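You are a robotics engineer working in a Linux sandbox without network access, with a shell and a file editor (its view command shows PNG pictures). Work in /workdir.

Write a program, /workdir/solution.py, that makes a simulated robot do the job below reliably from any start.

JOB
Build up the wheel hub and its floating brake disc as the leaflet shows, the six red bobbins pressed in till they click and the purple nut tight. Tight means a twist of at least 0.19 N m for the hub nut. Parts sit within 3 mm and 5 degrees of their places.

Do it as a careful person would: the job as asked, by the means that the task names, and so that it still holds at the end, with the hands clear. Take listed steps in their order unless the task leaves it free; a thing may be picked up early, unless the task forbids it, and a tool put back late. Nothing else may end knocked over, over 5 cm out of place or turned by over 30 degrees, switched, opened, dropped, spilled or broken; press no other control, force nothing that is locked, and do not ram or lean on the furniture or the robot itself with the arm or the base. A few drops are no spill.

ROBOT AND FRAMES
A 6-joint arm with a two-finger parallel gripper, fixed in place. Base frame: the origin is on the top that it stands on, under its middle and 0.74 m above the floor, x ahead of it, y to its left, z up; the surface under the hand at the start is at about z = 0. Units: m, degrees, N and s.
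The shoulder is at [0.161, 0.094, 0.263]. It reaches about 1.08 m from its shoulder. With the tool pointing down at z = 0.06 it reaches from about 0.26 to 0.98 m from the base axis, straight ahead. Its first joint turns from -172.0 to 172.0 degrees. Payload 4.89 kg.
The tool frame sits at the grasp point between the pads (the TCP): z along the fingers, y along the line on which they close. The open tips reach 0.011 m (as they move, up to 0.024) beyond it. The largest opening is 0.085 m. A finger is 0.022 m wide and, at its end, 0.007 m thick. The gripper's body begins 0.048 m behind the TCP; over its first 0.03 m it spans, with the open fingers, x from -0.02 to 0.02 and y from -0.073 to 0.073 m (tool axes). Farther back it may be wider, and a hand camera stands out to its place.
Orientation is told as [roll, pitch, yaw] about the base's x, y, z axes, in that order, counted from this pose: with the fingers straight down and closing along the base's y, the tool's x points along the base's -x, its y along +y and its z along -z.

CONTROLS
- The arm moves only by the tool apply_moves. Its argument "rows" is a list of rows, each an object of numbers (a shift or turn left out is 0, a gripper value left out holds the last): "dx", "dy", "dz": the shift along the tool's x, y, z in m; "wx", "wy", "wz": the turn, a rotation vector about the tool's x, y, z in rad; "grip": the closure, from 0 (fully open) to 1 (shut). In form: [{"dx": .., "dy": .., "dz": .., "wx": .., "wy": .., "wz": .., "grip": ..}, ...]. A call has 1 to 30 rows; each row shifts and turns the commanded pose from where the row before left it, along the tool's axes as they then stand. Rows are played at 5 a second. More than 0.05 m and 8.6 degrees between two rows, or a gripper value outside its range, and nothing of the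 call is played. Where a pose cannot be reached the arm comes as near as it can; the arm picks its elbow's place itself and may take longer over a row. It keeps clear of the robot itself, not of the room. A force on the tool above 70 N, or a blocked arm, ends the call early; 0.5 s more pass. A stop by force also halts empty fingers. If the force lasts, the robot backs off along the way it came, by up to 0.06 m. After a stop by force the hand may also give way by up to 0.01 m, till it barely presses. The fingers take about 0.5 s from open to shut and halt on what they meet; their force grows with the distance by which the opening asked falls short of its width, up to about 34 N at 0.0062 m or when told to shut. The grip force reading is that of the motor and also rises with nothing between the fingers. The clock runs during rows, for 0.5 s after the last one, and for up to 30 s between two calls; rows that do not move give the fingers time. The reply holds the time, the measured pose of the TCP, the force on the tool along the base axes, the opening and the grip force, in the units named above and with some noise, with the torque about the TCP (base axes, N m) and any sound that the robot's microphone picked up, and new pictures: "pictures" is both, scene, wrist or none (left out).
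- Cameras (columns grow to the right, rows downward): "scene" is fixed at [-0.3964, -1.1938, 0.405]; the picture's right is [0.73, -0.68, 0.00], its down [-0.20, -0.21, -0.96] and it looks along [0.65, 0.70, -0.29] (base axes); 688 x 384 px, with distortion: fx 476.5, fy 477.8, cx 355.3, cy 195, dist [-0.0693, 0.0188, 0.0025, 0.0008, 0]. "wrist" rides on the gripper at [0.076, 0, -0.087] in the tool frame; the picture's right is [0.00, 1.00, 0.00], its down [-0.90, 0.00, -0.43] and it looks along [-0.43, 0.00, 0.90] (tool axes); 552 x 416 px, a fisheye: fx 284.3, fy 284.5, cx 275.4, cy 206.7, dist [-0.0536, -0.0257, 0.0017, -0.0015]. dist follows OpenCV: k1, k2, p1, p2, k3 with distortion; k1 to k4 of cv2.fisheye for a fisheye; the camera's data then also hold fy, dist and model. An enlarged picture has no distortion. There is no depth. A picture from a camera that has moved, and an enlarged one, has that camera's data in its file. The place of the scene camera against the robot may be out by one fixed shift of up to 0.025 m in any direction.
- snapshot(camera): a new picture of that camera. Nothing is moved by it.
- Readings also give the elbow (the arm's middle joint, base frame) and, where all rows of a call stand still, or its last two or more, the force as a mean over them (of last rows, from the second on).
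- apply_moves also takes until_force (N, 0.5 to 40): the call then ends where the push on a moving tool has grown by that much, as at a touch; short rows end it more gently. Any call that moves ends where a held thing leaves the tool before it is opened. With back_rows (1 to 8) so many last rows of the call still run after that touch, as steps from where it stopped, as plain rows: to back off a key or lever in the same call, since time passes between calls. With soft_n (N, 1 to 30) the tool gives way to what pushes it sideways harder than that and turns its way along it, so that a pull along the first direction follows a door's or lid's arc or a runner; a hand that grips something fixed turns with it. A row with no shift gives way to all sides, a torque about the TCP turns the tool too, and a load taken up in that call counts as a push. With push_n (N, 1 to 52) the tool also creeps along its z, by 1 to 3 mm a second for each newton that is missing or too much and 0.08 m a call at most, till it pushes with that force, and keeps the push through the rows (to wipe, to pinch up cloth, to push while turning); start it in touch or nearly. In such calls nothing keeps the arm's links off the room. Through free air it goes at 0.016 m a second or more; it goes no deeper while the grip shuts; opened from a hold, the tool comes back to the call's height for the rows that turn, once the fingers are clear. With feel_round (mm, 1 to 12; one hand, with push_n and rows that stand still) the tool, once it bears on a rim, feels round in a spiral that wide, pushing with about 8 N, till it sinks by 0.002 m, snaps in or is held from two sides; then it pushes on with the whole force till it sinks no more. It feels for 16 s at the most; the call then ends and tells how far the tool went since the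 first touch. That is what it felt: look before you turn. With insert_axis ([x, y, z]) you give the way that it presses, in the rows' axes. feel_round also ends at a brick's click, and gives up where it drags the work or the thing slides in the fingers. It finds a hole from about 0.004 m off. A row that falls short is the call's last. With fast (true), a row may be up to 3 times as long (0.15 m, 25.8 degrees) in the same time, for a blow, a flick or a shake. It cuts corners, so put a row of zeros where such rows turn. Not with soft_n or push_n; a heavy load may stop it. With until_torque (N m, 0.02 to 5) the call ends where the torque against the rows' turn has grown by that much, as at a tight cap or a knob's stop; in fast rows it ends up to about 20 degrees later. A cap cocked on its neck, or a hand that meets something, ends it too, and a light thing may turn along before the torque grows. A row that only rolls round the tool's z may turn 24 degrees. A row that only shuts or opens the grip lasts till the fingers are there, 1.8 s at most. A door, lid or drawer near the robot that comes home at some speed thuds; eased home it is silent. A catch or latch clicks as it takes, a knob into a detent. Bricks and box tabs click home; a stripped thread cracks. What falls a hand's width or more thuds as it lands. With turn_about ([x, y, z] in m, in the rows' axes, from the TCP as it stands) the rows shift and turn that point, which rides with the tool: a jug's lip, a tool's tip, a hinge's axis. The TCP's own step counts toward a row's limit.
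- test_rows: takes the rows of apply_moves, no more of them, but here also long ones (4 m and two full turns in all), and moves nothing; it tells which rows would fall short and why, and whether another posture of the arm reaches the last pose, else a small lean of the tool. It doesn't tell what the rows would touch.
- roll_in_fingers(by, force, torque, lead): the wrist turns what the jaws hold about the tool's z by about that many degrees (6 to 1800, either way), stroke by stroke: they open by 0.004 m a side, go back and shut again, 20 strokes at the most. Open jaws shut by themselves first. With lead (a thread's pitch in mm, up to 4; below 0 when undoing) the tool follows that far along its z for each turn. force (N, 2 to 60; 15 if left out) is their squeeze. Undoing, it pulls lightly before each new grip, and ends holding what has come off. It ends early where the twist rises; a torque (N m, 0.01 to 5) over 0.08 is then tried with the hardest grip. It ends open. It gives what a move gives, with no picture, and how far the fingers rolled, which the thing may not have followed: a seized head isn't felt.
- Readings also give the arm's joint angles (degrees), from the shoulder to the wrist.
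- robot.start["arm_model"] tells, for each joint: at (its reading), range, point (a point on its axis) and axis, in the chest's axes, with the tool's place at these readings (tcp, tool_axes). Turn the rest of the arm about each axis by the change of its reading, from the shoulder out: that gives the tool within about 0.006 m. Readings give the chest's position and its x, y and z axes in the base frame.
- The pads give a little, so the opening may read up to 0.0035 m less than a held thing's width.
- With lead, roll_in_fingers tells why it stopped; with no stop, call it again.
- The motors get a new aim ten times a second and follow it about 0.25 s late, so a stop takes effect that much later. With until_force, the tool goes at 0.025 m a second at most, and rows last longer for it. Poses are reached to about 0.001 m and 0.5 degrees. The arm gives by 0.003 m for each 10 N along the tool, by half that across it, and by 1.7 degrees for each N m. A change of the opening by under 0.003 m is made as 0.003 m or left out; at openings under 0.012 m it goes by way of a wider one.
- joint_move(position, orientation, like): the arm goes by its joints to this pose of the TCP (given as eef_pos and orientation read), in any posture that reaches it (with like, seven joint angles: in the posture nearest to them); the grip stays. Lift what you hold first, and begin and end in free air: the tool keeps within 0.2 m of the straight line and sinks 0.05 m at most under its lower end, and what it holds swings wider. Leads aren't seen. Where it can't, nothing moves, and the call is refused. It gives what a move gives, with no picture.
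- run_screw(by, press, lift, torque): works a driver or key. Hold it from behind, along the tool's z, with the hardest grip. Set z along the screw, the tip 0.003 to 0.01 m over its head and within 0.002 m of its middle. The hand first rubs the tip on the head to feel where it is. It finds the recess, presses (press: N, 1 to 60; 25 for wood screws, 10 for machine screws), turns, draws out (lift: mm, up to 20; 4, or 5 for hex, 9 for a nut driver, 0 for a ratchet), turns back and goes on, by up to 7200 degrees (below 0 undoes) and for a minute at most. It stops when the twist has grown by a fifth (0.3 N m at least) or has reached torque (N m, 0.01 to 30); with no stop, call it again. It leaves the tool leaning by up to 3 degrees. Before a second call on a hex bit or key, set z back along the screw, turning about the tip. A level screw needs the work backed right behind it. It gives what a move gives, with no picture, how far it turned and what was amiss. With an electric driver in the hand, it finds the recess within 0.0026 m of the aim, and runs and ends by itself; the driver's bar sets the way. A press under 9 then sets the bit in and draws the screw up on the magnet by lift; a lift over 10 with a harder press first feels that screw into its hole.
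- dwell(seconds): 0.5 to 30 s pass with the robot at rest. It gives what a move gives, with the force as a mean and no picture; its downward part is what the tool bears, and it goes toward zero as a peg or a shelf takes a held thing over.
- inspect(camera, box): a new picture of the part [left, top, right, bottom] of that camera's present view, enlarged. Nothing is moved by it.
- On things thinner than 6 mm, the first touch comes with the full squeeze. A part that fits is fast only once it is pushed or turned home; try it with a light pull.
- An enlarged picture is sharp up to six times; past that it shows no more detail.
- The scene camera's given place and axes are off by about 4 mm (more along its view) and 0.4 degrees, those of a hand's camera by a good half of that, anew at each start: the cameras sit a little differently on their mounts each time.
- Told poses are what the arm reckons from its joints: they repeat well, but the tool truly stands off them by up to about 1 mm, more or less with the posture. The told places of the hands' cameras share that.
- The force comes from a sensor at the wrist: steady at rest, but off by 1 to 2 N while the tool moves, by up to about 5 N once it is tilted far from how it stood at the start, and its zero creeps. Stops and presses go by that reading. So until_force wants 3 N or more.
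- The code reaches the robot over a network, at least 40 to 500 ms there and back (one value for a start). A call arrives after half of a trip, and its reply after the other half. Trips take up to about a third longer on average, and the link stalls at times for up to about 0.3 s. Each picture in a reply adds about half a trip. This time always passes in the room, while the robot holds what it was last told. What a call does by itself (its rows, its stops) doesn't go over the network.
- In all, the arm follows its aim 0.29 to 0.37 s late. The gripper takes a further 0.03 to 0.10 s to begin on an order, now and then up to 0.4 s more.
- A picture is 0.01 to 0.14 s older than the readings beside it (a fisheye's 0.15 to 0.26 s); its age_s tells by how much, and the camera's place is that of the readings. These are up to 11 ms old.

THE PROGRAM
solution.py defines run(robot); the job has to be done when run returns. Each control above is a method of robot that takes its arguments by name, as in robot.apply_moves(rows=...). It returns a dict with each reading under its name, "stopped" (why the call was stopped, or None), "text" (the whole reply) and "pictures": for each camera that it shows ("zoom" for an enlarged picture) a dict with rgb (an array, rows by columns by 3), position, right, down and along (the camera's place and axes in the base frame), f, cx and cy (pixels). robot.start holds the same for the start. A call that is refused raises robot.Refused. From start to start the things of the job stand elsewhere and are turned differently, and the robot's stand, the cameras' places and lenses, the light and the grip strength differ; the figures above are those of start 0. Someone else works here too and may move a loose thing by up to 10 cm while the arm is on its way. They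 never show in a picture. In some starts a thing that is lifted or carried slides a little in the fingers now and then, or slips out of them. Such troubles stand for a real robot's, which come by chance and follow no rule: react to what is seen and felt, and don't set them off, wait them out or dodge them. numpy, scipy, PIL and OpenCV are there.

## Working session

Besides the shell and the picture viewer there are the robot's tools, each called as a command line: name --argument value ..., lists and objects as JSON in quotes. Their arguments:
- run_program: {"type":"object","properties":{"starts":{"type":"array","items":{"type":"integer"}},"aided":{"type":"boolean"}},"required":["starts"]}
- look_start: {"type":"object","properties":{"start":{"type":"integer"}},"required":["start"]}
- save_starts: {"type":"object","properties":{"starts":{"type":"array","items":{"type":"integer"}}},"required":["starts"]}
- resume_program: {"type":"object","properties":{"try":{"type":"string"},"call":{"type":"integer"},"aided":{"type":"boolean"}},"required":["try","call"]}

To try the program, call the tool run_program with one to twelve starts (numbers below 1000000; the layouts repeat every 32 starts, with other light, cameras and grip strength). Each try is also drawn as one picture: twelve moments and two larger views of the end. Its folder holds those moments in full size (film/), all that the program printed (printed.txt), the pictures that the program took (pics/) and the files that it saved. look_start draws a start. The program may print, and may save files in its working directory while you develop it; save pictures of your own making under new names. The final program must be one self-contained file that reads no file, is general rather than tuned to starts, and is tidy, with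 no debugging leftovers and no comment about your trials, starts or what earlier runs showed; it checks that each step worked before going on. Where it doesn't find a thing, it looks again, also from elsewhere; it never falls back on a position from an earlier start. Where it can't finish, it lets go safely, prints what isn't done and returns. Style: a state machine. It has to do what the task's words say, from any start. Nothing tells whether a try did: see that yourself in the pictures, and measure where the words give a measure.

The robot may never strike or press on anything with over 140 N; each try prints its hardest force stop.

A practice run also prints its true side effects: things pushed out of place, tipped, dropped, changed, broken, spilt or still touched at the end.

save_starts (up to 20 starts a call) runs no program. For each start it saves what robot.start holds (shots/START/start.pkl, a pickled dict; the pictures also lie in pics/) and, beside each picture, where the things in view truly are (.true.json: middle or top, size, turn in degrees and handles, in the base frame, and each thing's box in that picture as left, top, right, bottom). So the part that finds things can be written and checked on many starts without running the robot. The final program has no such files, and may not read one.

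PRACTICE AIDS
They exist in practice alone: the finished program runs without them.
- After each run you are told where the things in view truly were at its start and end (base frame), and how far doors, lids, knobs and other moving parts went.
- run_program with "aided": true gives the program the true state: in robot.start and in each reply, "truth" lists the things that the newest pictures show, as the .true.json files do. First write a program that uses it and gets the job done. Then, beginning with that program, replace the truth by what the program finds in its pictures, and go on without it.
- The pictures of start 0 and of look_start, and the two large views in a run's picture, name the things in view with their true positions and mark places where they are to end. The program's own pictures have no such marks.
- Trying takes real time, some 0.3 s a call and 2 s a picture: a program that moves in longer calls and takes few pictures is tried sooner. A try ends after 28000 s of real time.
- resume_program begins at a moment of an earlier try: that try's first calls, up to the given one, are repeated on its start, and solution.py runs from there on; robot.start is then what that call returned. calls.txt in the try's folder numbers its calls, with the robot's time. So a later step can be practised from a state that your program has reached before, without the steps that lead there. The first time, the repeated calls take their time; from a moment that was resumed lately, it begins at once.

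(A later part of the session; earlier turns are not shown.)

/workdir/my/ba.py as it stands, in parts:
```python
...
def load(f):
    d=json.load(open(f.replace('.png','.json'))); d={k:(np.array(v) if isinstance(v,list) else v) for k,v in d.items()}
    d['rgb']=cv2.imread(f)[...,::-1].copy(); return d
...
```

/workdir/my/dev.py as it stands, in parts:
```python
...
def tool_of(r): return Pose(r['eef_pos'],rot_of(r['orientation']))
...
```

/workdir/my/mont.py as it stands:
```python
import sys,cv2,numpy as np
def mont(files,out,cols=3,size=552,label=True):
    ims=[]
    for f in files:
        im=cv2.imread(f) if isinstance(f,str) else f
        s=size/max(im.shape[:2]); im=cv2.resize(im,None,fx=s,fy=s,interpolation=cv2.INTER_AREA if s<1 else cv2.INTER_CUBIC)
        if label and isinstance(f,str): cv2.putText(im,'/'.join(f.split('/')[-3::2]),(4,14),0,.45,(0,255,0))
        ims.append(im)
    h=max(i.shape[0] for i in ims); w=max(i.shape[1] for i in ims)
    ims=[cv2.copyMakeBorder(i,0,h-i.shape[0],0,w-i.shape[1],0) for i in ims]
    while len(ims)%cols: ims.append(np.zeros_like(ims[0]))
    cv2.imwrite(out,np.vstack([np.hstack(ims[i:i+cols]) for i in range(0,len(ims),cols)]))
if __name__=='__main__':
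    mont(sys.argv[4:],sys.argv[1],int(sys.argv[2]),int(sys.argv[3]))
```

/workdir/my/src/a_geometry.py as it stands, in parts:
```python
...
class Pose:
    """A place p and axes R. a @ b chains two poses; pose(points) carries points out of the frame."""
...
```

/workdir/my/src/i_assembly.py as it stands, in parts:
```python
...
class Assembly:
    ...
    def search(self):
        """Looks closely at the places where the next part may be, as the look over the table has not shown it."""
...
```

```bash
cd /workdir && cat my/src/c_robot.py my/src/h_arm.py; sed -n 120,180p runs/026_start24/calls.txt | cut -c1-260
```

```text
# ---------------------------------------------------------------------------------------------
# The robot's own body
# ---------------------------------------------------------------------------------------------

BASE_AXIS = np.array([0.060, 0.0, 0.263])
UPPER_ARM, FOREARM, WRIST_OFFSET, WRIST_LINK, TOOL_LENGTH = 0.425, 0.392, 0.134, 0.100, 0.242
POST = np.array([-0.082, -0.173, 0.0])
STAND = [box((-130, 152), (-217, 130), (55, 97)), tube(0, 105, (0, 60)), tube(0, 85, (90, 350), BASE_AXIS / MM),
         tube(0, 42, (90, 1200), POST / MM)]
SHOULDER = tube(0, 75, (0, 232))
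CAMERA_PLACE, CAMERA_SLANT = np.array([0.076, 0.0, -0.087]), 25.5
WIDE_OPEN = 0.085
PAD_HALF_WIDTH = 11 * MM


def closure(opening):
    """The gripper value that gives this opening."""
    return float(np.interp(opening / MM, [0, 8.3, 17, 25, 30, 42, 54, 64, 72, 85], [1, .9, .8, .7, .65, .5, .36, .25, .15, 0]))


def tip_reach(opening):
    """How far the fingertips reach beyond the TCP at this opening."""
    return np.interp(opening / MM, [0, 25, 44, 54, 65, 75, 85], [24, 23.8, 22, 20.3, 18, 15, 11]) * MM


@lru_cache(None)
def hand_solids(opening_mm):
    """The fingertips and the rest of the hand, in the tool's frame."""
    w, t = opening_mm / 2, tip_reach(opening_mm * MM) / MM
    tip = [box((-11, 11), (w, w + 7), (t - 37.5, t)), box((-7.5, 7.5), (w + 7, w + 13.5), (t - 40, t - 6.5))]
    links = [box((-19.5, 19.5), (w + 5, w + 16), (t - 56, t - 38)), box((-14, 14), (w + 16, w + 32), (t - 56, t - 38)),
             box((-19.5, 19.5), (min(w + 5, 30), w / 2 + 48), (-66, t - 56)), box((-14, 14), (30, 70), (-92, -66))]
    other_side = flat_pose(0 * Z, 180)
    body = [box((-20, 20), (-36, 36), (-80, -48)), tube(0, 38, (-200, -80)), box((-53, -31), (-17, 17), (-118, -82)),
            box((60, 96), (-17, 17), (-116, -80)), box((30, 70), (-15, 15), (-135, -105))]
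    return tip + placed(tip, other_side), links + placed(links, other_side) + body


@lru_cache(None)
def hand_skin(opening_mm):
    """Points on the fingertips, points on the rest of the hand, and the extra room that those get."""
    tips, rest = hand_solids(opening_mm)
    fine, coarse = np.vstack([s.skin(5.5 * MM) for s in tips]), np.vstack([s.skin(16 * MM) for s in rest])
    return fine, coarse, np.where(coarse[:, 2] > -0.07, 1 * MM, 5 * MM)


@dataclass
class Posture:
    """What a tool pose asks of the arm."""
    strain: float           # 0 where the arm is at ease, 1 and more where it cannot go
    yaw: float              # the tool's yaw, counted on through the last joint's range
    balls: np.ndarray       # the forearm and the wrist, as rows of x, y, z and radius
    shoulder: Solid         # its housing, which the hand could touch


def posture(tool):
    """Closed-form inverse kinematics with the elbow up."""
    wrist = tool.p - TOOL_LENGTH * tool.axis
    out = level_distance(wrist, BASE_AXIS)
    if out < WRIST_OFFSET + 0.02:
        return Posture(9, 0, np.array([[*wrist, 0.062]]), SHOULDER)
    swivel = heading(wrist - BASE_AXIS) - np.degrees(np.arcsin(WRIST_OFFSET / out))
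    ahead, side = bearing_to(swivel), bearing_to(swivel + 90)
    back = unit(np.cross(side, tool.axis))
    knuckle = wrist + WRIST_LINK * back - WRIST_OFFSET * side
    x, z = (knuckle - BASE_AXIS) @ ahead, knuckle[2] - BASE_AXIS[2]
    cosine = (x * x + z * z - UPPER_ARM ** 2 - FOREARM ** 2) / (2 * UPPER_ARM * FOREARM)
    bend = np.arccos(np.clip(cosine, -1, 1))
    shoulder = np.arctan2(x, z) - np.arctan2(FOREARM * np.sin(bend), UPPER_ARM + FOREARM * np.cos(bend))
    pitch = wrap(np.degrees(shoulder + bend + np.arctan2(-back[2], -back @ ahead)) - 100) + 100
    roll = np.degrees(np.arctan2(-back @ tool.R[:, 1], back @ tool.R[:, 0]))
    elbow = BASE_AXIS + UPPER_ARM * (np.sin(shoulder) * ahead + np.cos(shoulder) * Z)
    forearm = np.linspace(elbow, knuckle, 9)
    from_post = np.hypot(*(forearm - POST)[:, :2].T).min()
    strain = max(0, (cosine - 0.8) / 0.17, (np.degrees(bend) - 142) / 15.5, (abs(roll) - 145) / 25, (abs(swivel) - 145) / 20,
                 (abs(pitch - 103) - 140) / 20, (abs(angle_between(side, tool.axis) - 90) - 45) / 25,
                 (0.12 - from_post) / 0.035)
    balls = np.vstack([np.c_[forearm[3:], np.full(6, 0.05)], np.c_[np.linspace(knuckle, wrist + WRIST_LINK * back, 3), np.full(3, 0.062)],
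                       [[*wrist, 0.062], [*(wrist + 0.05 * tool.axis), 0.05]]])
    housing = SHOULDER.at(Pose(BASE_AXIS, np.array([Z, ahead, side]).T))
    return Posture(strain, swivel - roll + wrap(tool.yaw - swivel + roll), balls, housing)


def glide(start, end, shares):
    """Poses on the way between two tool poses, turning the way that the last joint allows."""
    spin = posture(end).yaw - posture(start).yaw
    unspun = Pose(end.p, turn(Z, -spin) @ end.R)
    poses = [start.toward(unspun, share) for share in shares]
    return [Pose(pose.p, turn(Z, spin * share) @ pose.R) for pose, share in zip(poses, shares)]


def steps_between(start, end, shift, degrees):
    """How many steps of at most this shift and turn lead from one tool pose to another."""
    angle = abs(posture(end).yaw - posture(start).yaw) + angle_between(start.axis, end.axis)
    return max(1, math.ceil(max(start.distance_to(end) / shift, angle / degrees)))


def traced(path, shift, degrees):
    """The poses along a path of tool poses, in steps of at most this shift and turn."""
    poses = [path[0]]
    for start, end in zip(path, path[1:]):
        poses += glide(start, end, np.linspace(0, 1, 1 + steps_between(start, end, shift, degrees))[1:])
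    return poses


# ---------------------------------------------------------------------------------------------
# Guarded motion
# ---------------------------------------------------------------------------------------------

ROWS_PER_CALL = 30
REST_ROWS = 3
STIFFNESS = 2700            # N/m, of the arm along its tool


class Hitch(Exception):
    """A step did not go as it should, so what is known has to be checked again."""


def rows_through(start, poses):
    rows = []
    for before, after in zip([start] + poses, poses):
        step = np.r_[(after.p - before.p) @ before.R, before.rotation_to(after)]
        rows.append(dict(zip(("dx", "dy", "dz", "wx", "wy", "wz"), step.round(7).tolist())))
    return rows


class Arm:
    """The robot with what it last told. tool is the measured pose, aim the commanded one."""

    def __init__(self, robot):
        self.robot, self.mount, self.load, self.heard = robot, np.zeros(6), None, ""
        self.note(robot.start)
        self.aim = self.tool
        self.first_view = self.view(robot.start["pictures"]["wrist"])

    def note(self, reply):
        """Takes in a reply. Gives why its call was stopped, or None."""
        axes = Rotation.from_euler("xyz", reply["orientation"], degrees=True).as_matrix() @ FINGERS_DOWN
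        self.tool, self.opening = Pose(reply["eef_pos"], axes), reply["opening"]
        self.force = np.array(reply.get("mean force", reply["contact_force"]))
        self.heard += "".join(line for line in reply["text"].splitlines() if line.startswith("heard"))
        return reply["stopped"]

    def view(self, picture):
        return View(picture, self.tool, max(self.opening, 0), self.mount)

    def wide_look(self):
        return self.view(self.robot.snapshot(camera="wrist")["pictures"]["wrist"])

    def close_look(self, points):
        """An enlarged picture that takes in these points."""
        uv = self.first_view.project((self.first_view.tool @ self.tool.inverse())(points))
        half = np.clip(np.ptp(uv, axis=0).max() / 2 + 4, 46, 135)
        centre = np.clip((uv.min(0) + uv.max(0)) / 2, half + 1, np.array(self.first_view.rgb.shape[1::-1]) - half - 1)
        corners = np.r_[centre - half, centre + half].round().astype(int).tolist()
        return self.view(self.robot.inspect(camera="wrist", box=corners)["pictures"]["zoom"])

    def play(self, poses, **options):
        """Goes through poses, one to a row. Gives why it was stopped early, or None."""
        for first in range(0, len(poses), ROWS_PER_CALL):
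            batch = poses[first:first + ROWS_PER_CALL]
            stopped = self.note(self.robot.apply_moves(rows=rows_through(self.aim, batch), **options))
            self.aim = batch[-1]
            if stopped:
                on_line = "row's line" in stopped and self.aim.angle_to(self.tool) < 2
                self.aim = Pose(self.tool.p, self.aim.R) if on_line else self.tool
            if self.load and ("left the tool" in (stopped or "") or abs(self.opening - self.load.width) > 6 * MM):
                self.note_slip()
            if stopped:
                return stopped
        return None

    def note_slip(self):
        """Lets the fingers settle, to tell whether they still hold anything."""
        load, part = self.load, self.load.part
        self.note(self.robot.dwell(seconds=1))
        load.width = self.opening
        if self.opening > 2 * MM:
            raise Hitch(f"the {part.shape.name} has turned in the fingers")
        self.load, part.pose, part.examined = None, flat_pose(self.tool(load.grip.p) * [1, 1, 0]), False
        raise Hitch(f"the {part.shape.name} slipped out of the fingers")

    def set_opening(self, opening):
        if abs(opening - self.opening) > 2 * MM or self.load:
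            self.note(self.robot.apply_moves(rows=[{"grip": closure(opening)}]))

    def reaches(self, path):
        rows = rows_through(self.aim, traced([self.aim] + path, 1, 50)[1:])
        return len(rows) <= ROWS_PER_CALL and "fall short" not in self.robot.test_rows(rows=rows)["text"]

    def travel(self, path):
        """Goes through free air, easing in and out of each leg of a path."""
        shift, degrees = (0.03, 5.5) if not self.load else (0.014, 3.5) if self.load.part.shape is DISC else (0.022, 5)
        batches = [[]]
        for start, end in zip([self.aim] + path, path):
            count = steps_between(start, end, shift, degrees) + 1
            t = np.arange(1, count + 1) / count
            leg = glide(start, end, t * t * (3 - 2 * t)) + [end] * (REST_ROWS if end is path[-1] else 1)
            if len(batches[-1]) + len(leg) > ROWS_PER_CALL:
                batches.append([])
            batches[-1] += leg
        for batch in filter(None, batches):
            stopped = self.play(batch)
            if stopped or self.tool.distance_to(self.aim) > 12 * MM or self.tool.angle_to(self.aim) > 4:
                self.aim = self.tool
                raise Hitch(f"the arm did not get through ({stopped or 'it fell short'})")
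        if self.tool.distance_to(self.aim) > 2 * MM:
            self.aim = self.tool
            self.play([self.aim.toward(path[-1], 0.5)] + [path[-1]] * REST_ROWS)

    def align(self, target, point, within=0.45 * MM, degrees=2.0):
        """Takes up the arm's play, so that a point of the tool comes where a target pose has it."""
        for attempt in range(5):
            turning = attempt < 2 and self.tool.angle_to(target) > degrees
            miss = target(point) - self.tool(point)
            if not turning and np.linalg.norm(miss * [1, 1, 0.4]) < within:
                return
            axes = target.R @ self.tool.R.T @ self.aim.R if turning else self.aim.R
            aim = Pose(self.aim(point) + 0.8 * miss - axes @ point, axes)
            self.play(traced([self.aim, aim], 8 * MM, 3)[1:] + [aim] * (REST_ROWS - 1))

    def feel(self, step, force, pace=4 * MM):
        """Moves straight, unless it meets this force. Gives whether it did."""
        count = min(math.ceil(np.linalg.norm(step) / pace) + 1, ROWS_PER_CALL - REST_ROWS)
        poses = [self.aim.shifted(step * k / count) for k in range(1, count + 1)]
        return self.play(poses + poses[-1:] * (REST_ROWS - 1), until_force=force) is not None

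    def feel_to(self, target, point, force, pace=4 * MM):
        return self.feel(target(point) - self.tool(point), force, pace)


120 160.2 s inspect
121 160.7 s test_rows
122 160.7 s test_rows
123 160.8 s test_rows
124 160.9 s test_rows
125 161.0 s test_rows
126 161.0 s test_rows
127 161.1 s test_rows
128 161.2 s test_rows
129 161.3 s test_rows
130 161.4 s test_rows
131 161.4 s test_rows
132 161.5 s test_rows
133 161.6 s test_rows
134 161.7 s test_rows
135 161.8 s test_rows
136 161.8 s test_rows
137 161.9 s test_rows
138 162.0 s test_rows
139 162.1 s test_rows
140 162.2 s test_rows
141 162.3 s test_rows
142 162.4 s test_rows
143 162.5 s test_rows
144 162.5 s test_rows
145 162.6 s test_rows
146 162.7 s test_rows
147 162.8 s test_rows
148 162.8 s test_rows
149 162.9 s test_rows
150 163.0 s test_rows
151 163.1 s test_rows
152 163.2 s test_rows
153 163.2 s test_rows
154 163.3 s test_rows
155 163.4 s test_rows
156 163.5 s test_rows
157 163.6 s test_rows
158 163.7 s test_rows
159 163.8 s test_rows
160 163.9 s test_rows
161 163.9 s test_rows
162 164.0 s test_rows
163 164.1 s test_rows
164 164.2 s test_rows
165 164.3 s test_rows
166 164.4 s test_rows
167 164.5 s test_rows
168 164.5 s test_rows
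169 164.6 s test_rows
170 164.7 s test_rows
171 164.8 s test_rows
172 164.8 s test_rows
173 164.9 s test_rows
174 165.0 s test_rows
175 169.3 s apply_moves
176 169.5 s test_rows
177 169.5 s test_rows
178 169.6 s test_rows
179 169.7 s test_rows
180 169.8 s test_rows
```

View /workdir/runs/026_start24/film.png

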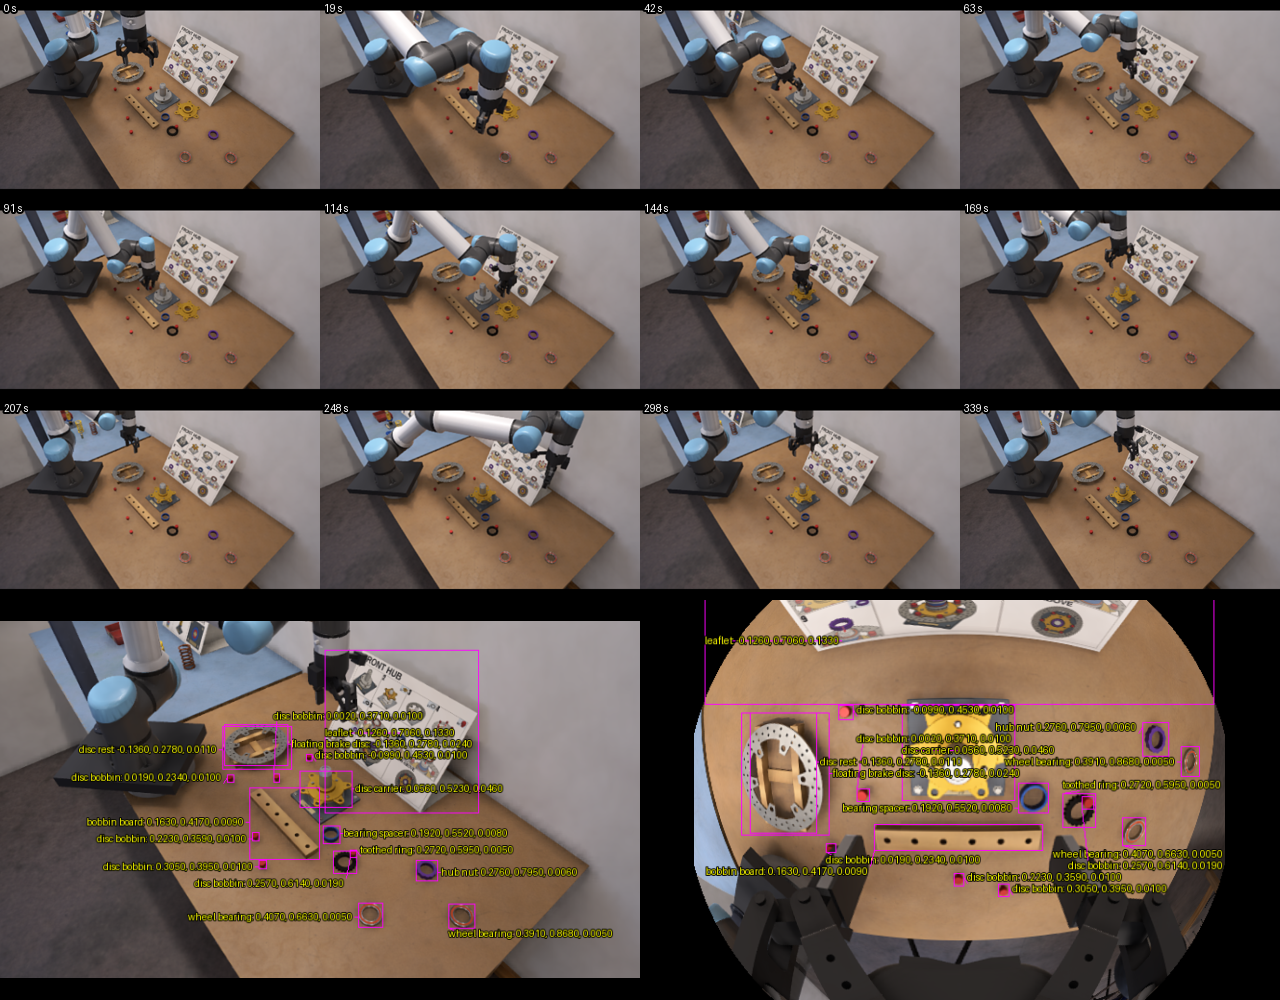

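```bash
cd /workdir && cat my/replay.py | head -80; python3 - <<'E'
import pickle,collections
L=pickle.load(open('runs/026_start24/log.pkl','rb'))
print(type(L), len(L))
x=L[121] if isinstance(L,list) else None
print(type(x), [type(y) for y in x] if isinstance(x,(tuple,list)) else list(x.keys()))
E
```

```text
"""replay.py RUN [src]: feeds a try's replies to its own solution.py (or to the present source); keeps every fit in FITS."""
from dev import *
import io,contextlib,os
class End(Exception): pass
def load_log(run):
    log=pickle.load(open(f'/workdir/runs/{run}/log.pkl','rb'))
    files=sorted(glob.glob(f'/workdir/runs/{run}/pics/*.png'),key=lambda f:(int(os.path.basename(f).split('_')[0]),f))
    it=iter(files)
    for n,(name,kw,r) in enumerate(log):
        for c in sorted(r['pictures']):
            f=next(it); assert f.endswith(c+'.png'),(f,c,n); r['pictures'][c]['file']=f
    return log
def with_rgb(r):
    for p in r['pictures'].values():
        if 'rgb' not in p: p['rgb']=cv2.imread(p['file'])[...,::-1].copy()
    return r
class Replay:
    class Refused(Exception): pass
    def __init__(s,log,upto): s.log,s.n,s.upto=log,0,upto; s.start=with_rgb(log[0][2])
    def __getattr__(s,name):
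        def call(**kw):
            s.n+=1
            if s.n>=len(s.log) or s.n>s.upto: raise End('end')
            if s.log[s.n][0]!=name: raise End(f'out of step at {s.n}: {name} vs {s.log[s.n][0]}')
            return with_rgb(s.log[s.n][2])
        return call
def replay(run,upto=10**6,present=False,quiet=True):
    src=''.join(open(f).read() for f in sorted(glob.glob('/workdir/my/src/*.py')))+open('/workdir/my/rec.py').read() if present else open(f'/workdir/runs/{run}/solution.py').read()
    m=types.ModuleType('rp'); sys.modules['rp']=m; exec(compile(src,'rp.py','exec'),m.__dict__)
    m.FITS=[]; rec=m._Rec(Replay(load_log(run),upto)); m._HOOK=lambda *a:m.FITS.append((rec.n,)+a)
    m.A=m._begin(rec) if hasattr(m,"_begin") else m.Assembly(rec)
    with contextlib.redirect_stdout(io.StringIO() if quiet else sys.stdout):
        try: m.A.run()
        except Exception as e: print(repr(e),file=sys.stderr)
    return m
def views_at(run,ns,mount=None):
    """the pictures of these calls as views of the present source"""
    log=load_log(run); out=[]
    if mount is None:
        t=re.search(r'mount \[(.*?)\] \[(.*?)\]',open(glob.glob(f'/workdir/runs/{run}/[dp][er][vi]*.txt')[0]).read()); mount=np.r_[np.array(t[1].split(),float)/1000,np.radians(np.array(t[2].split(),float))]
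    for n in ns:
        r=[x[2] for x in log[:n+1] if 'eef_pos' in x[2] and x[0]=='apply_moves' or x[0] in('start','roll_in_fingers')][-1]
        out.append(View(list(with_rgb(log[n][2])['pictures'].values())[-1],tool_of(r),r['opening'],mount))
    return out
def pics(run): return [(n,os.path.basename(p['file'])) for n,(a,k,r) in enumerate(load_log(run)) for p in r['pictures'].values()]
def calls(run,a,b):
    for n,(name,kw,r) in enumerate(load_log(run)):
        if a<=n<=b:
            if name=='apply_moves':
                rows=kw['rows']; s=sum(np.array([x.get(k,0) for k in('dx','dy','dz')]) for x in rows)*1000
                print(n,len(rows),s.round(1),rows[0].get('grip',''),kw.get('until_force',''),r['eef_pos'],r['orientation'],r['contact_force'],r['opening'],r['grasp_force'],(r['stopped'] or '')[:40])
            else: print(n,name)
def overlay(m,fits,out='my/a.png',cols=4,size=400):
    ims=[]
    for n,name,views,shape,pose,r,a,k in fits:
        sh=getattr(sol,[x for x in dir(sol) if isinstance(getattr(sol,x),Shape) and getattr(sol,x).name==shape.name][0])
        for v in views:
            im=draw(v,[(sh,r[0])]); cv2.putText(im,f'#{n} {name} {r[1]:.2f}',(6,22),0,.7,(255,255,255),2); ims.append(im)
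    mont(ims,out,cols,size)
<class 'list'> 602
<class 'tuple'> [<class 'str'>, <class 'dict'>, <class 'dict'>]
```

```bash
cd /workdir && python3 - <<'E'
import pickle,collections
L=pickle.load(open('runs/026_start24/log.pkl','rb'))
for n in [119,121,122,123,130,140,150,174,176,177,178]:
    print(n,L[n][0],len(L[n][1].get('rows',[])),L[n][2]['text'][:700].replace('\n',' | '))
    print()
for n in range(295,302): print(n,L[n][0],L[n][2]['text'][:600].replace('\n',' | '))
E
```

```text
119 apply_moves 19 time: 160.2 | eef_pos: [0.0342, 0.5105, 0.1598] | orientation: [0.1, -2.5, 29.9] | contact_force: [-0.1, 0.1, -0.4] | mean force: [0.17, 0.12, -0.43] | moment: [0.0, -0.02, -0.01] | opening: 0.0851 | grasp_force: 0.0 | joint angles: [78.6, 14.8, 0.0, 119.8, 136.4, 91.8, 48.6] | elbow: [0.0751, 0.1079, 0.6739] | joints allow a turn about the tool's z of: [120.0, -220.0] | chest position: [0.0003, 0.0002, 0.2629] | chest axes: [[1.0, 0.0, 0.0], [0.0, 1.0, 0.0], [0.0, 0.0, 1.0]]

121 test_rows 1 would fall short: row 1 (row 1: the arm would meet the robot's body; short by 0.082 m and 0.0 degrees; no clear posture reaches the last pose from here; it does with the tool turned by [-26.0, -15.0, -1.0] degrees about the base axes)

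122 test_rows 1 would fall short: row 1 (row 1: the arm would meet the robot's body; short by 0.082 m and 0.0 degrees; no clear posture reaches the last pose from here; it does with the tool turned by [-26.0, -15.0, -1.0] degrees about the base axes)

123 test_rows 1 would fall short: row 1 (row 1: the arm would meet the robot's body; short by 0.082 m and 0.0 degrees; no clear posture reaches the last pose from here; it does with the tool turned by [-26.0, -15.0, -1.0] degrees about the base axes)

130 test_rows 1 would fall short: row 1 (row 1: the arm would meet the robot's body; short by 0.095 m and 4.0 degrees; no clear posture reaches the last pose from here; it does with the tool turned by [-21.0, -21.0, -1.0] degrees about the base axes)

140 test_rows 1 would fall short: row 1 (row 1: the arm would meet the robot's body; short by 0.082 m and 0.0 degrees; no clear posture reaches the last pose from here; it does with the tool turned by [-26.0, -15.0, -1.0] degrees about the base axes)

150 test_rows 1 would fall short: row 1 (row 1: the arm would meet the robot's body; short by 0.095 m and 4.0 degrees; no clear posture reaches the last pose from here; it does with the tool turned by [-21.0, -21.0, -1.0] degrees about the base axes)

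174 test_rows 2 would fall short: row 2 (row 2: the arm would meet the robot's body; short by 0.006 m and 1.0 degrees; no clear posture reaches the last pose from here; it does with the tool turned by [-13.0, 7.0, -1.0] degrees about the base axes)

176 test_rows 4 would fall short: row 3, 4 (row 3: the arm would meet the robot's body; short by 0.046 m and 21.0 degrees; no clear posture reaches the last pose from here; it does with the tool turned by [7.0, -13.0, 4.0] degrees about the base axes)

177 test_rows 4 would fall short: row 3, 4 (row 3: the arm would meet the robot's body; short by 0.046 m and 21.0 degrees; no clear posture reaches the last pose from here; it does with the tool turned by [7.0, -13.0, 4.0] degrees about the base axes)

178 test_rows 4 would fall short: row 3, 4 (row 3: the arm would meet the robot's body; short by 0.046 m and 21.0 degrees; no clear posture reaches the last pose from here; it does with the tool turned by [7.0, -13.0, 4.0] degrees about the base axes)

295 test_rows would fall short: row 1, 2, 3, 4 (row 1: the arm would meet the robot's body; short by 0.013 m and 38.0 degrees; another posture of the arm reaches the last pose)
296 test_rows would fall short: row 1, 2, 3, 4 (row 1: the arm would meet the robot's body; short by 0.013 m and 38.0 degrees; another posture of the arm reaches the last pose)
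297 test_rows would fall short: row 1, 2 (row 1: the arm would meet the robot's body; short by 0.013 m and 35.0 degrees; another posture of the arm reaches the last pose)
298 test_rows would fall short: row 1, 2 (row 1: the arm would meet the robot's body; short by 0.013 m and 35.0 degrees; another posture of the arm reaches the last pose)
299 test_rows would fall short: row 1, 2 (row 1: the arm would meet the robot's body; short by 0.013 m and 35.0 degrees; another posture of the arm reaches the last pose)
300 test_rows every row is in reach
301 apply_moves time: 218.2 | eef_pos: [-0.0051, 0.5592, 0.2183] | orientation: [-0.1, 5.6, 0.0] | contact_force: [0.5, 0.4, -0.1] | mean force: [0.51, 0.37, 0.06] | moment: [-0.07, 0.06, -0.01] | opening: 0.0851 | grasp_force: 0.1 | joint angles: [80.5, 15.7, 0.0, 106.9, 121.6, 84.5, 80.5] | elbow: [0.0718, 0.1141, 0.672] | joints allow a turn about the tool's z of: [90.0, -250.0] | chest position: [0.0003, 0.0002, 0.2629] | chest axes: [[1.0, 0.0, 0.0], [0.0, 1.0, 0.0], [0.0, 0.0, 1.0]]
```

```bash
cd /workdir && sed -n 1,40p my/dev.py && cat my/src/a_geometry.py | sed -n 1,116p
```

```text
import sys,glob,pickle,json,types,re
sys.path.insert(0,'/workdir/my')
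import numpy as np,cv2
np.set_printoptions(precision=4,suppress=True,linewidth=200)
src=''.join(open(f).read() for f in sorted(glob.glob('/workdir/my/src/*.py')))
sol=types.ModuleType('sol'); sys.modules['sol']=sol
import linecache; linecache.cache['sol.py']=(len(src),None,src.splitlines(True),'sol.py')
exec(compile(src,'sol.py','exec'),sol.__dict__)
from sol import *
from mont import mont
from base import rot_of
def tool_of(r): return Pose(r['eef_pos'],rot_of(r['orientation']))
def view_of(r,cam='wrist',mount=np.zeros(6),pic=None): return View(pic or r['pictures'][cam],tool_of(r),r['opening'],mount)
def draw(v,items=(),mask=True):
    im=(255*(v.rgb[...,::-1]/255)**.75).astype(np.uint8).copy()
    if mask: im[v.usable<.5]=im[v.usable<.5]//2+np.array([60,0,0],np.uint8)
    for sh,pose in items:
        P=pose(sh.outline[:,:3]) if sh is not BOBBIN else pose(np.vstack([circle(8.5,19)[:,:3],circle(8.5,10)[:,:3],circle(4.8,1,count=20)[:,:3]]))
        for u,o in zip(v.project(P),v.sees(P,placed(sh.solids,pose))):
            if abs(u).max()<3000: cv2.circle(im,tuple(int(round(c*16)) for c in u),14,(0,255,0) if o else (255,0,255),-1,cv2.LINE_AA,4)
    return im
NAMES={'disc carrier':CARRIER,'floating brake disc':DISC,'toothed ring':TOOTHED_RING,'wheel bearing':BEARING,'bearing spacer':SPACER,'disc bobbin':BOBBIN,'hub nut':NUT}
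def truth_of(i):
    T={}
    L=json.load(open(f'/workdir/shots/{i}/pics/000_scene.true.json'))['things']+json.load(open(f'/workdir/shots/{i}/pics/000_wrist.true.json'))['things']
    for f in glob.glob(f'/workdir/runs/014_start{i}/survey.pkl'):
        for r in pickle.load(open(f,'rb')): L+=r['truth']
    for x in L: T[x['name'],tuple(x['centre'])]=x
    return list(T.values())
def ps(p): return f"({p.p[0]*1000:.1f},{p.p[1]*1000:.1f},{p.p[2]*1000:.1f}) yaw {p.yaw:.1f} tilt {p.tilt:.1f}"
def unpack(v):
    rgb,p,R,f,c,model,dist,tp,tR,op,mount=v
    return View(dict(rgb=rgb,position=p,right=R[:,0],down=R[:,1],along=R[:,2],f=f[0],fy=f[1],cx=c[0],cy=c[1],model=model,dist=dist),Pose(tp,tR),op,mount)
def solids_of(L): return [Solid(a,b,c,Pose(p,R)) for a,b,c,p,R in L]
SH={s.name:s for s in (CARRIER,DISC,BOBBIN,TOOTHED_RING,BEARING,SPACER,NUT)}
"""Builds up a front wheel hub with a floating brake disc, in the order that its leaflet gives.

The program is a state machine (class Assembly). It rests on three layers: finding things in
pictures, planning round what has been found, and guarded motion. Units are m, N and degrees.
"""
import heapq
import itertools
import math
from collections import Counter
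from dataclasses import dataclass, field
from functools import cached_property, lru_cache

import cv2
import numpy as np
from scipy.optimize import least_squares
from scipy.spatial.transform import Rotation

# ---------------------------------------------------------------------------------------------
# Poses
# ---------------------------------------------------------------------------------------------

MM = 0.001
X, Y, Z = np.eye(3)
FINGERS_DOWN = np.diag([-1.0, 1.0, -1.0])


def unit(v):
    return v / np.maximum(np.linalg.norm(v, axis=-1, keepdims=True), 1e-12)


def turn(axis, degrees):
    return cv2.Rodrigues(np.asarray(axis, float) * np.radians(degrees))[0]


def heading(v):
    return np.degrees(np.arctan2(v[1], v[0]))


def bearing_to(degrees):
    """The level unit vector with this heading."""
    return np.array([np.cos(np.radians(degrees)), np.sin(np.radians(degrees)), 0.0])


def wrap(degrees, period=360.0):
    return (degrees + period / 2) % period - period / 2


def angle_between(a, b):
    return np.degrees(np.arccos(np.clip(unit(a) @ unit(b), -1, 1)))


def swing(a, b):
    """The shortest rotation that takes direction a to direction b."""
    axis = np.cross(a, b)
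    return turn(unit(axis) if np.linalg.norm(axis) > 1e-9 else X, angle_between(a, b))


def level_distance(a, b):
    return float(np.hypot(a[0] - b[0], a[1] - b[1]))


def tool_axes(yaw, lean=0.0):
    """Fingers down, turned by yaw and leaning about their closing line (camera up if lean > 0)."""
    return turn(Z, yaw) @ turn(Y, lean) @ FINGERS_DOWN


class Pose:
    """A place p and axes R. a @ b chains two poses; pose(points) carries points out of the frame."""

    def __init__(self, p=(0, 0, 0), R=np.eye(3)):
        self.p, self.R = np.array(p, float), R

    def __matmul__(self, other):
        return Pose(self(other.p), self.R @ other.R)

    def __call__(self, points):
        return np.asarray(points) @ self.R.T + self.p

    def inverse(self):
        return Pose(-self.p @ self.R, self.R.T)

    def shifted(self, step):
        return Pose(self.p + step, self.R)

    def spun(self, degrees):
        return Pose(self.p, self.R @ turn(Z, degrees))

    def rotation_to(self, other):
        return Rotation.from_matrix(self.R.T @ other.R).as_rotvec()

    def angle_to(self, other):
        return np.degrees(np.linalg.norm(self.rotation_to(other)))

    def distance_to(self, other):
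        return float(np.linalg.norm(other.p - self.p))

    def toward(self, other, share):
        return Pose(self.p + share * (other.p - self.p), self.R @ cv2.Rodrigues(share * self.rotation_to(other))[0])

    @property
    def axis(self):
        return self.R[:, 2]

    @property
    def tilt(self):
        return angle_between(self.axis, Z)

    @property
    def yaw(self):
        return heading(self.R[:, 1]) - 90


def flat_pose(p, yaw=0.0):
    return Pose(p, turn(Z, yaw))
```

```bash
cd /workdir && cat > my/reach.py <<'E'
from dev import *
import collections,os
data=[]
for f in sorted(glob.glob('runs/*/log.pkl')):
    try: L=pickle.load(open(f,'rb'))
    except Exception: continue
    tool=None
    for n,x in enumerate(L):
        if len(x)!=3: break
        name,kw,r=x
        if name=='test_rows' and tool is not None:
            t=r['text']; m=re.search(r'would fall short: row (\d+)[^(]*\(row \d+: ([^;]*);',t)
            bad=int(m[1]) if m else 99; p=tool
            for k,row in enumerate(kw['rows'],1):
                q=p@Pose([row.get(a,0) for a in('dx','dy','dz')],cv2.Rodrigues(np.array([row.get(a,0.) for a in('wx','wy','wz')]))[0])
                if k<=bad: data.append((f,n,k,p.p,p.R,q.p,q.R,m[2] if k==bad else 'ok',t))
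                p=q
        elif 'eef_pos' in r: tool=tool_of(r)
pickle.dump(data,open('my/reach.pkl','wb'))
print(collections.Counter(d[7] for d in data))
print(collections.Counter((d[0],d[7]) for d in data if d[7]!='ok'))
E
python3 my/reach.py; python3 - <<'E'
import pickle
s=pickle.load(open('/workdir/shots/24/start.pkl','rb'))
print(s['arm_model'])
E
```

```text
Counter({'ok': 6044, "the arm would meet the robot's body": 647})
Counter({('runs/026_start24/log.pkl', "the arm would meet the robot's body"): 444, ('runs/017_start1/log.pkl', "the arm would meet the robot's body"): 36, ('runs/018_start5/log.pkl', "the arm would meet the robot's body"): 27, ('runs/023_start3/log.pkl', "the arm would meet the robot's body"): 27, ('runs/023_start25/log.pkl', "the arm would meet the robot's body"): 18, ('runs/018_start1/log.pkl', "the arm would meet the robot's body"): 15, ('runs/018_start11/log.pkl', "the arm would meet the robot's body"): 12, ('runs/023_start26/log.pkl', "the arm would meet the robot's body"): 12, ('runs/015_start1/log.pkl', "the arm would meet the robot's body"): 9, ('runs/016_start1/log.pkl', "the arm would meet the robot's body"): 9, ('runs/021_start6/log.pkl', "the arm would meet the robot's body"): 9, ('runs/021_start8/log.pkl', "the arm would meet the robot's body"): 8, ('runs/021_start3/log.pkl', "the arm would meet the robot's body"): 6, ('runs/023_start19/log.pkl', "the arm would meet the robot's body"): 6, ('runs/026_start14/log.pkl', "the arm would meet the robot's body"): 6, ('runs/020_start5/log.pkl', "the arm would meet the robot's body"): 3})
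{'at': [51.77, -0.97, 0.0, 98.82, 97.96, 90.03, 51.73], 'range': [[-170.0, 170.0], [-95.0, 112.0], [0.0, 0.0], [2.0, 164.0], [-66.0, 273.0], [-170.0, 170.0], [-175.0, 175.0]], 'point': [[0.06, 0.0, 0.0], [-0.0484, 0.0854, 0.0], [-0.0484, 0.0854, 0.0], [0.05, -0.0013, 0.425], [0.2903, 0.3037, 0.3715], [0.1906, 0.3823, 0.3715], [0.2526, 0.461, 0.2717]], 'axis': [[0.0, 0.0, 1.0], [-0.7855, 0.6188, 0.0], [0.0, 0.0, 0.0], [-0.7855, 0.6188, 0.0], [0.7855, -0.6188, 0.0], [-0.6188, -0.7855, -0.002], [0.0017, 0.0012, -1.0]], 'slides': [False, False, False, False, False, False, False], 'tcp': [0.2529, 0.4612, 0.1296], 'tool_axes': [[-1.0, -0.0007, -0.0017], [-0.0007, 1.0, 0.0012], [0.0017, 0.0012, -1.0]]}
```

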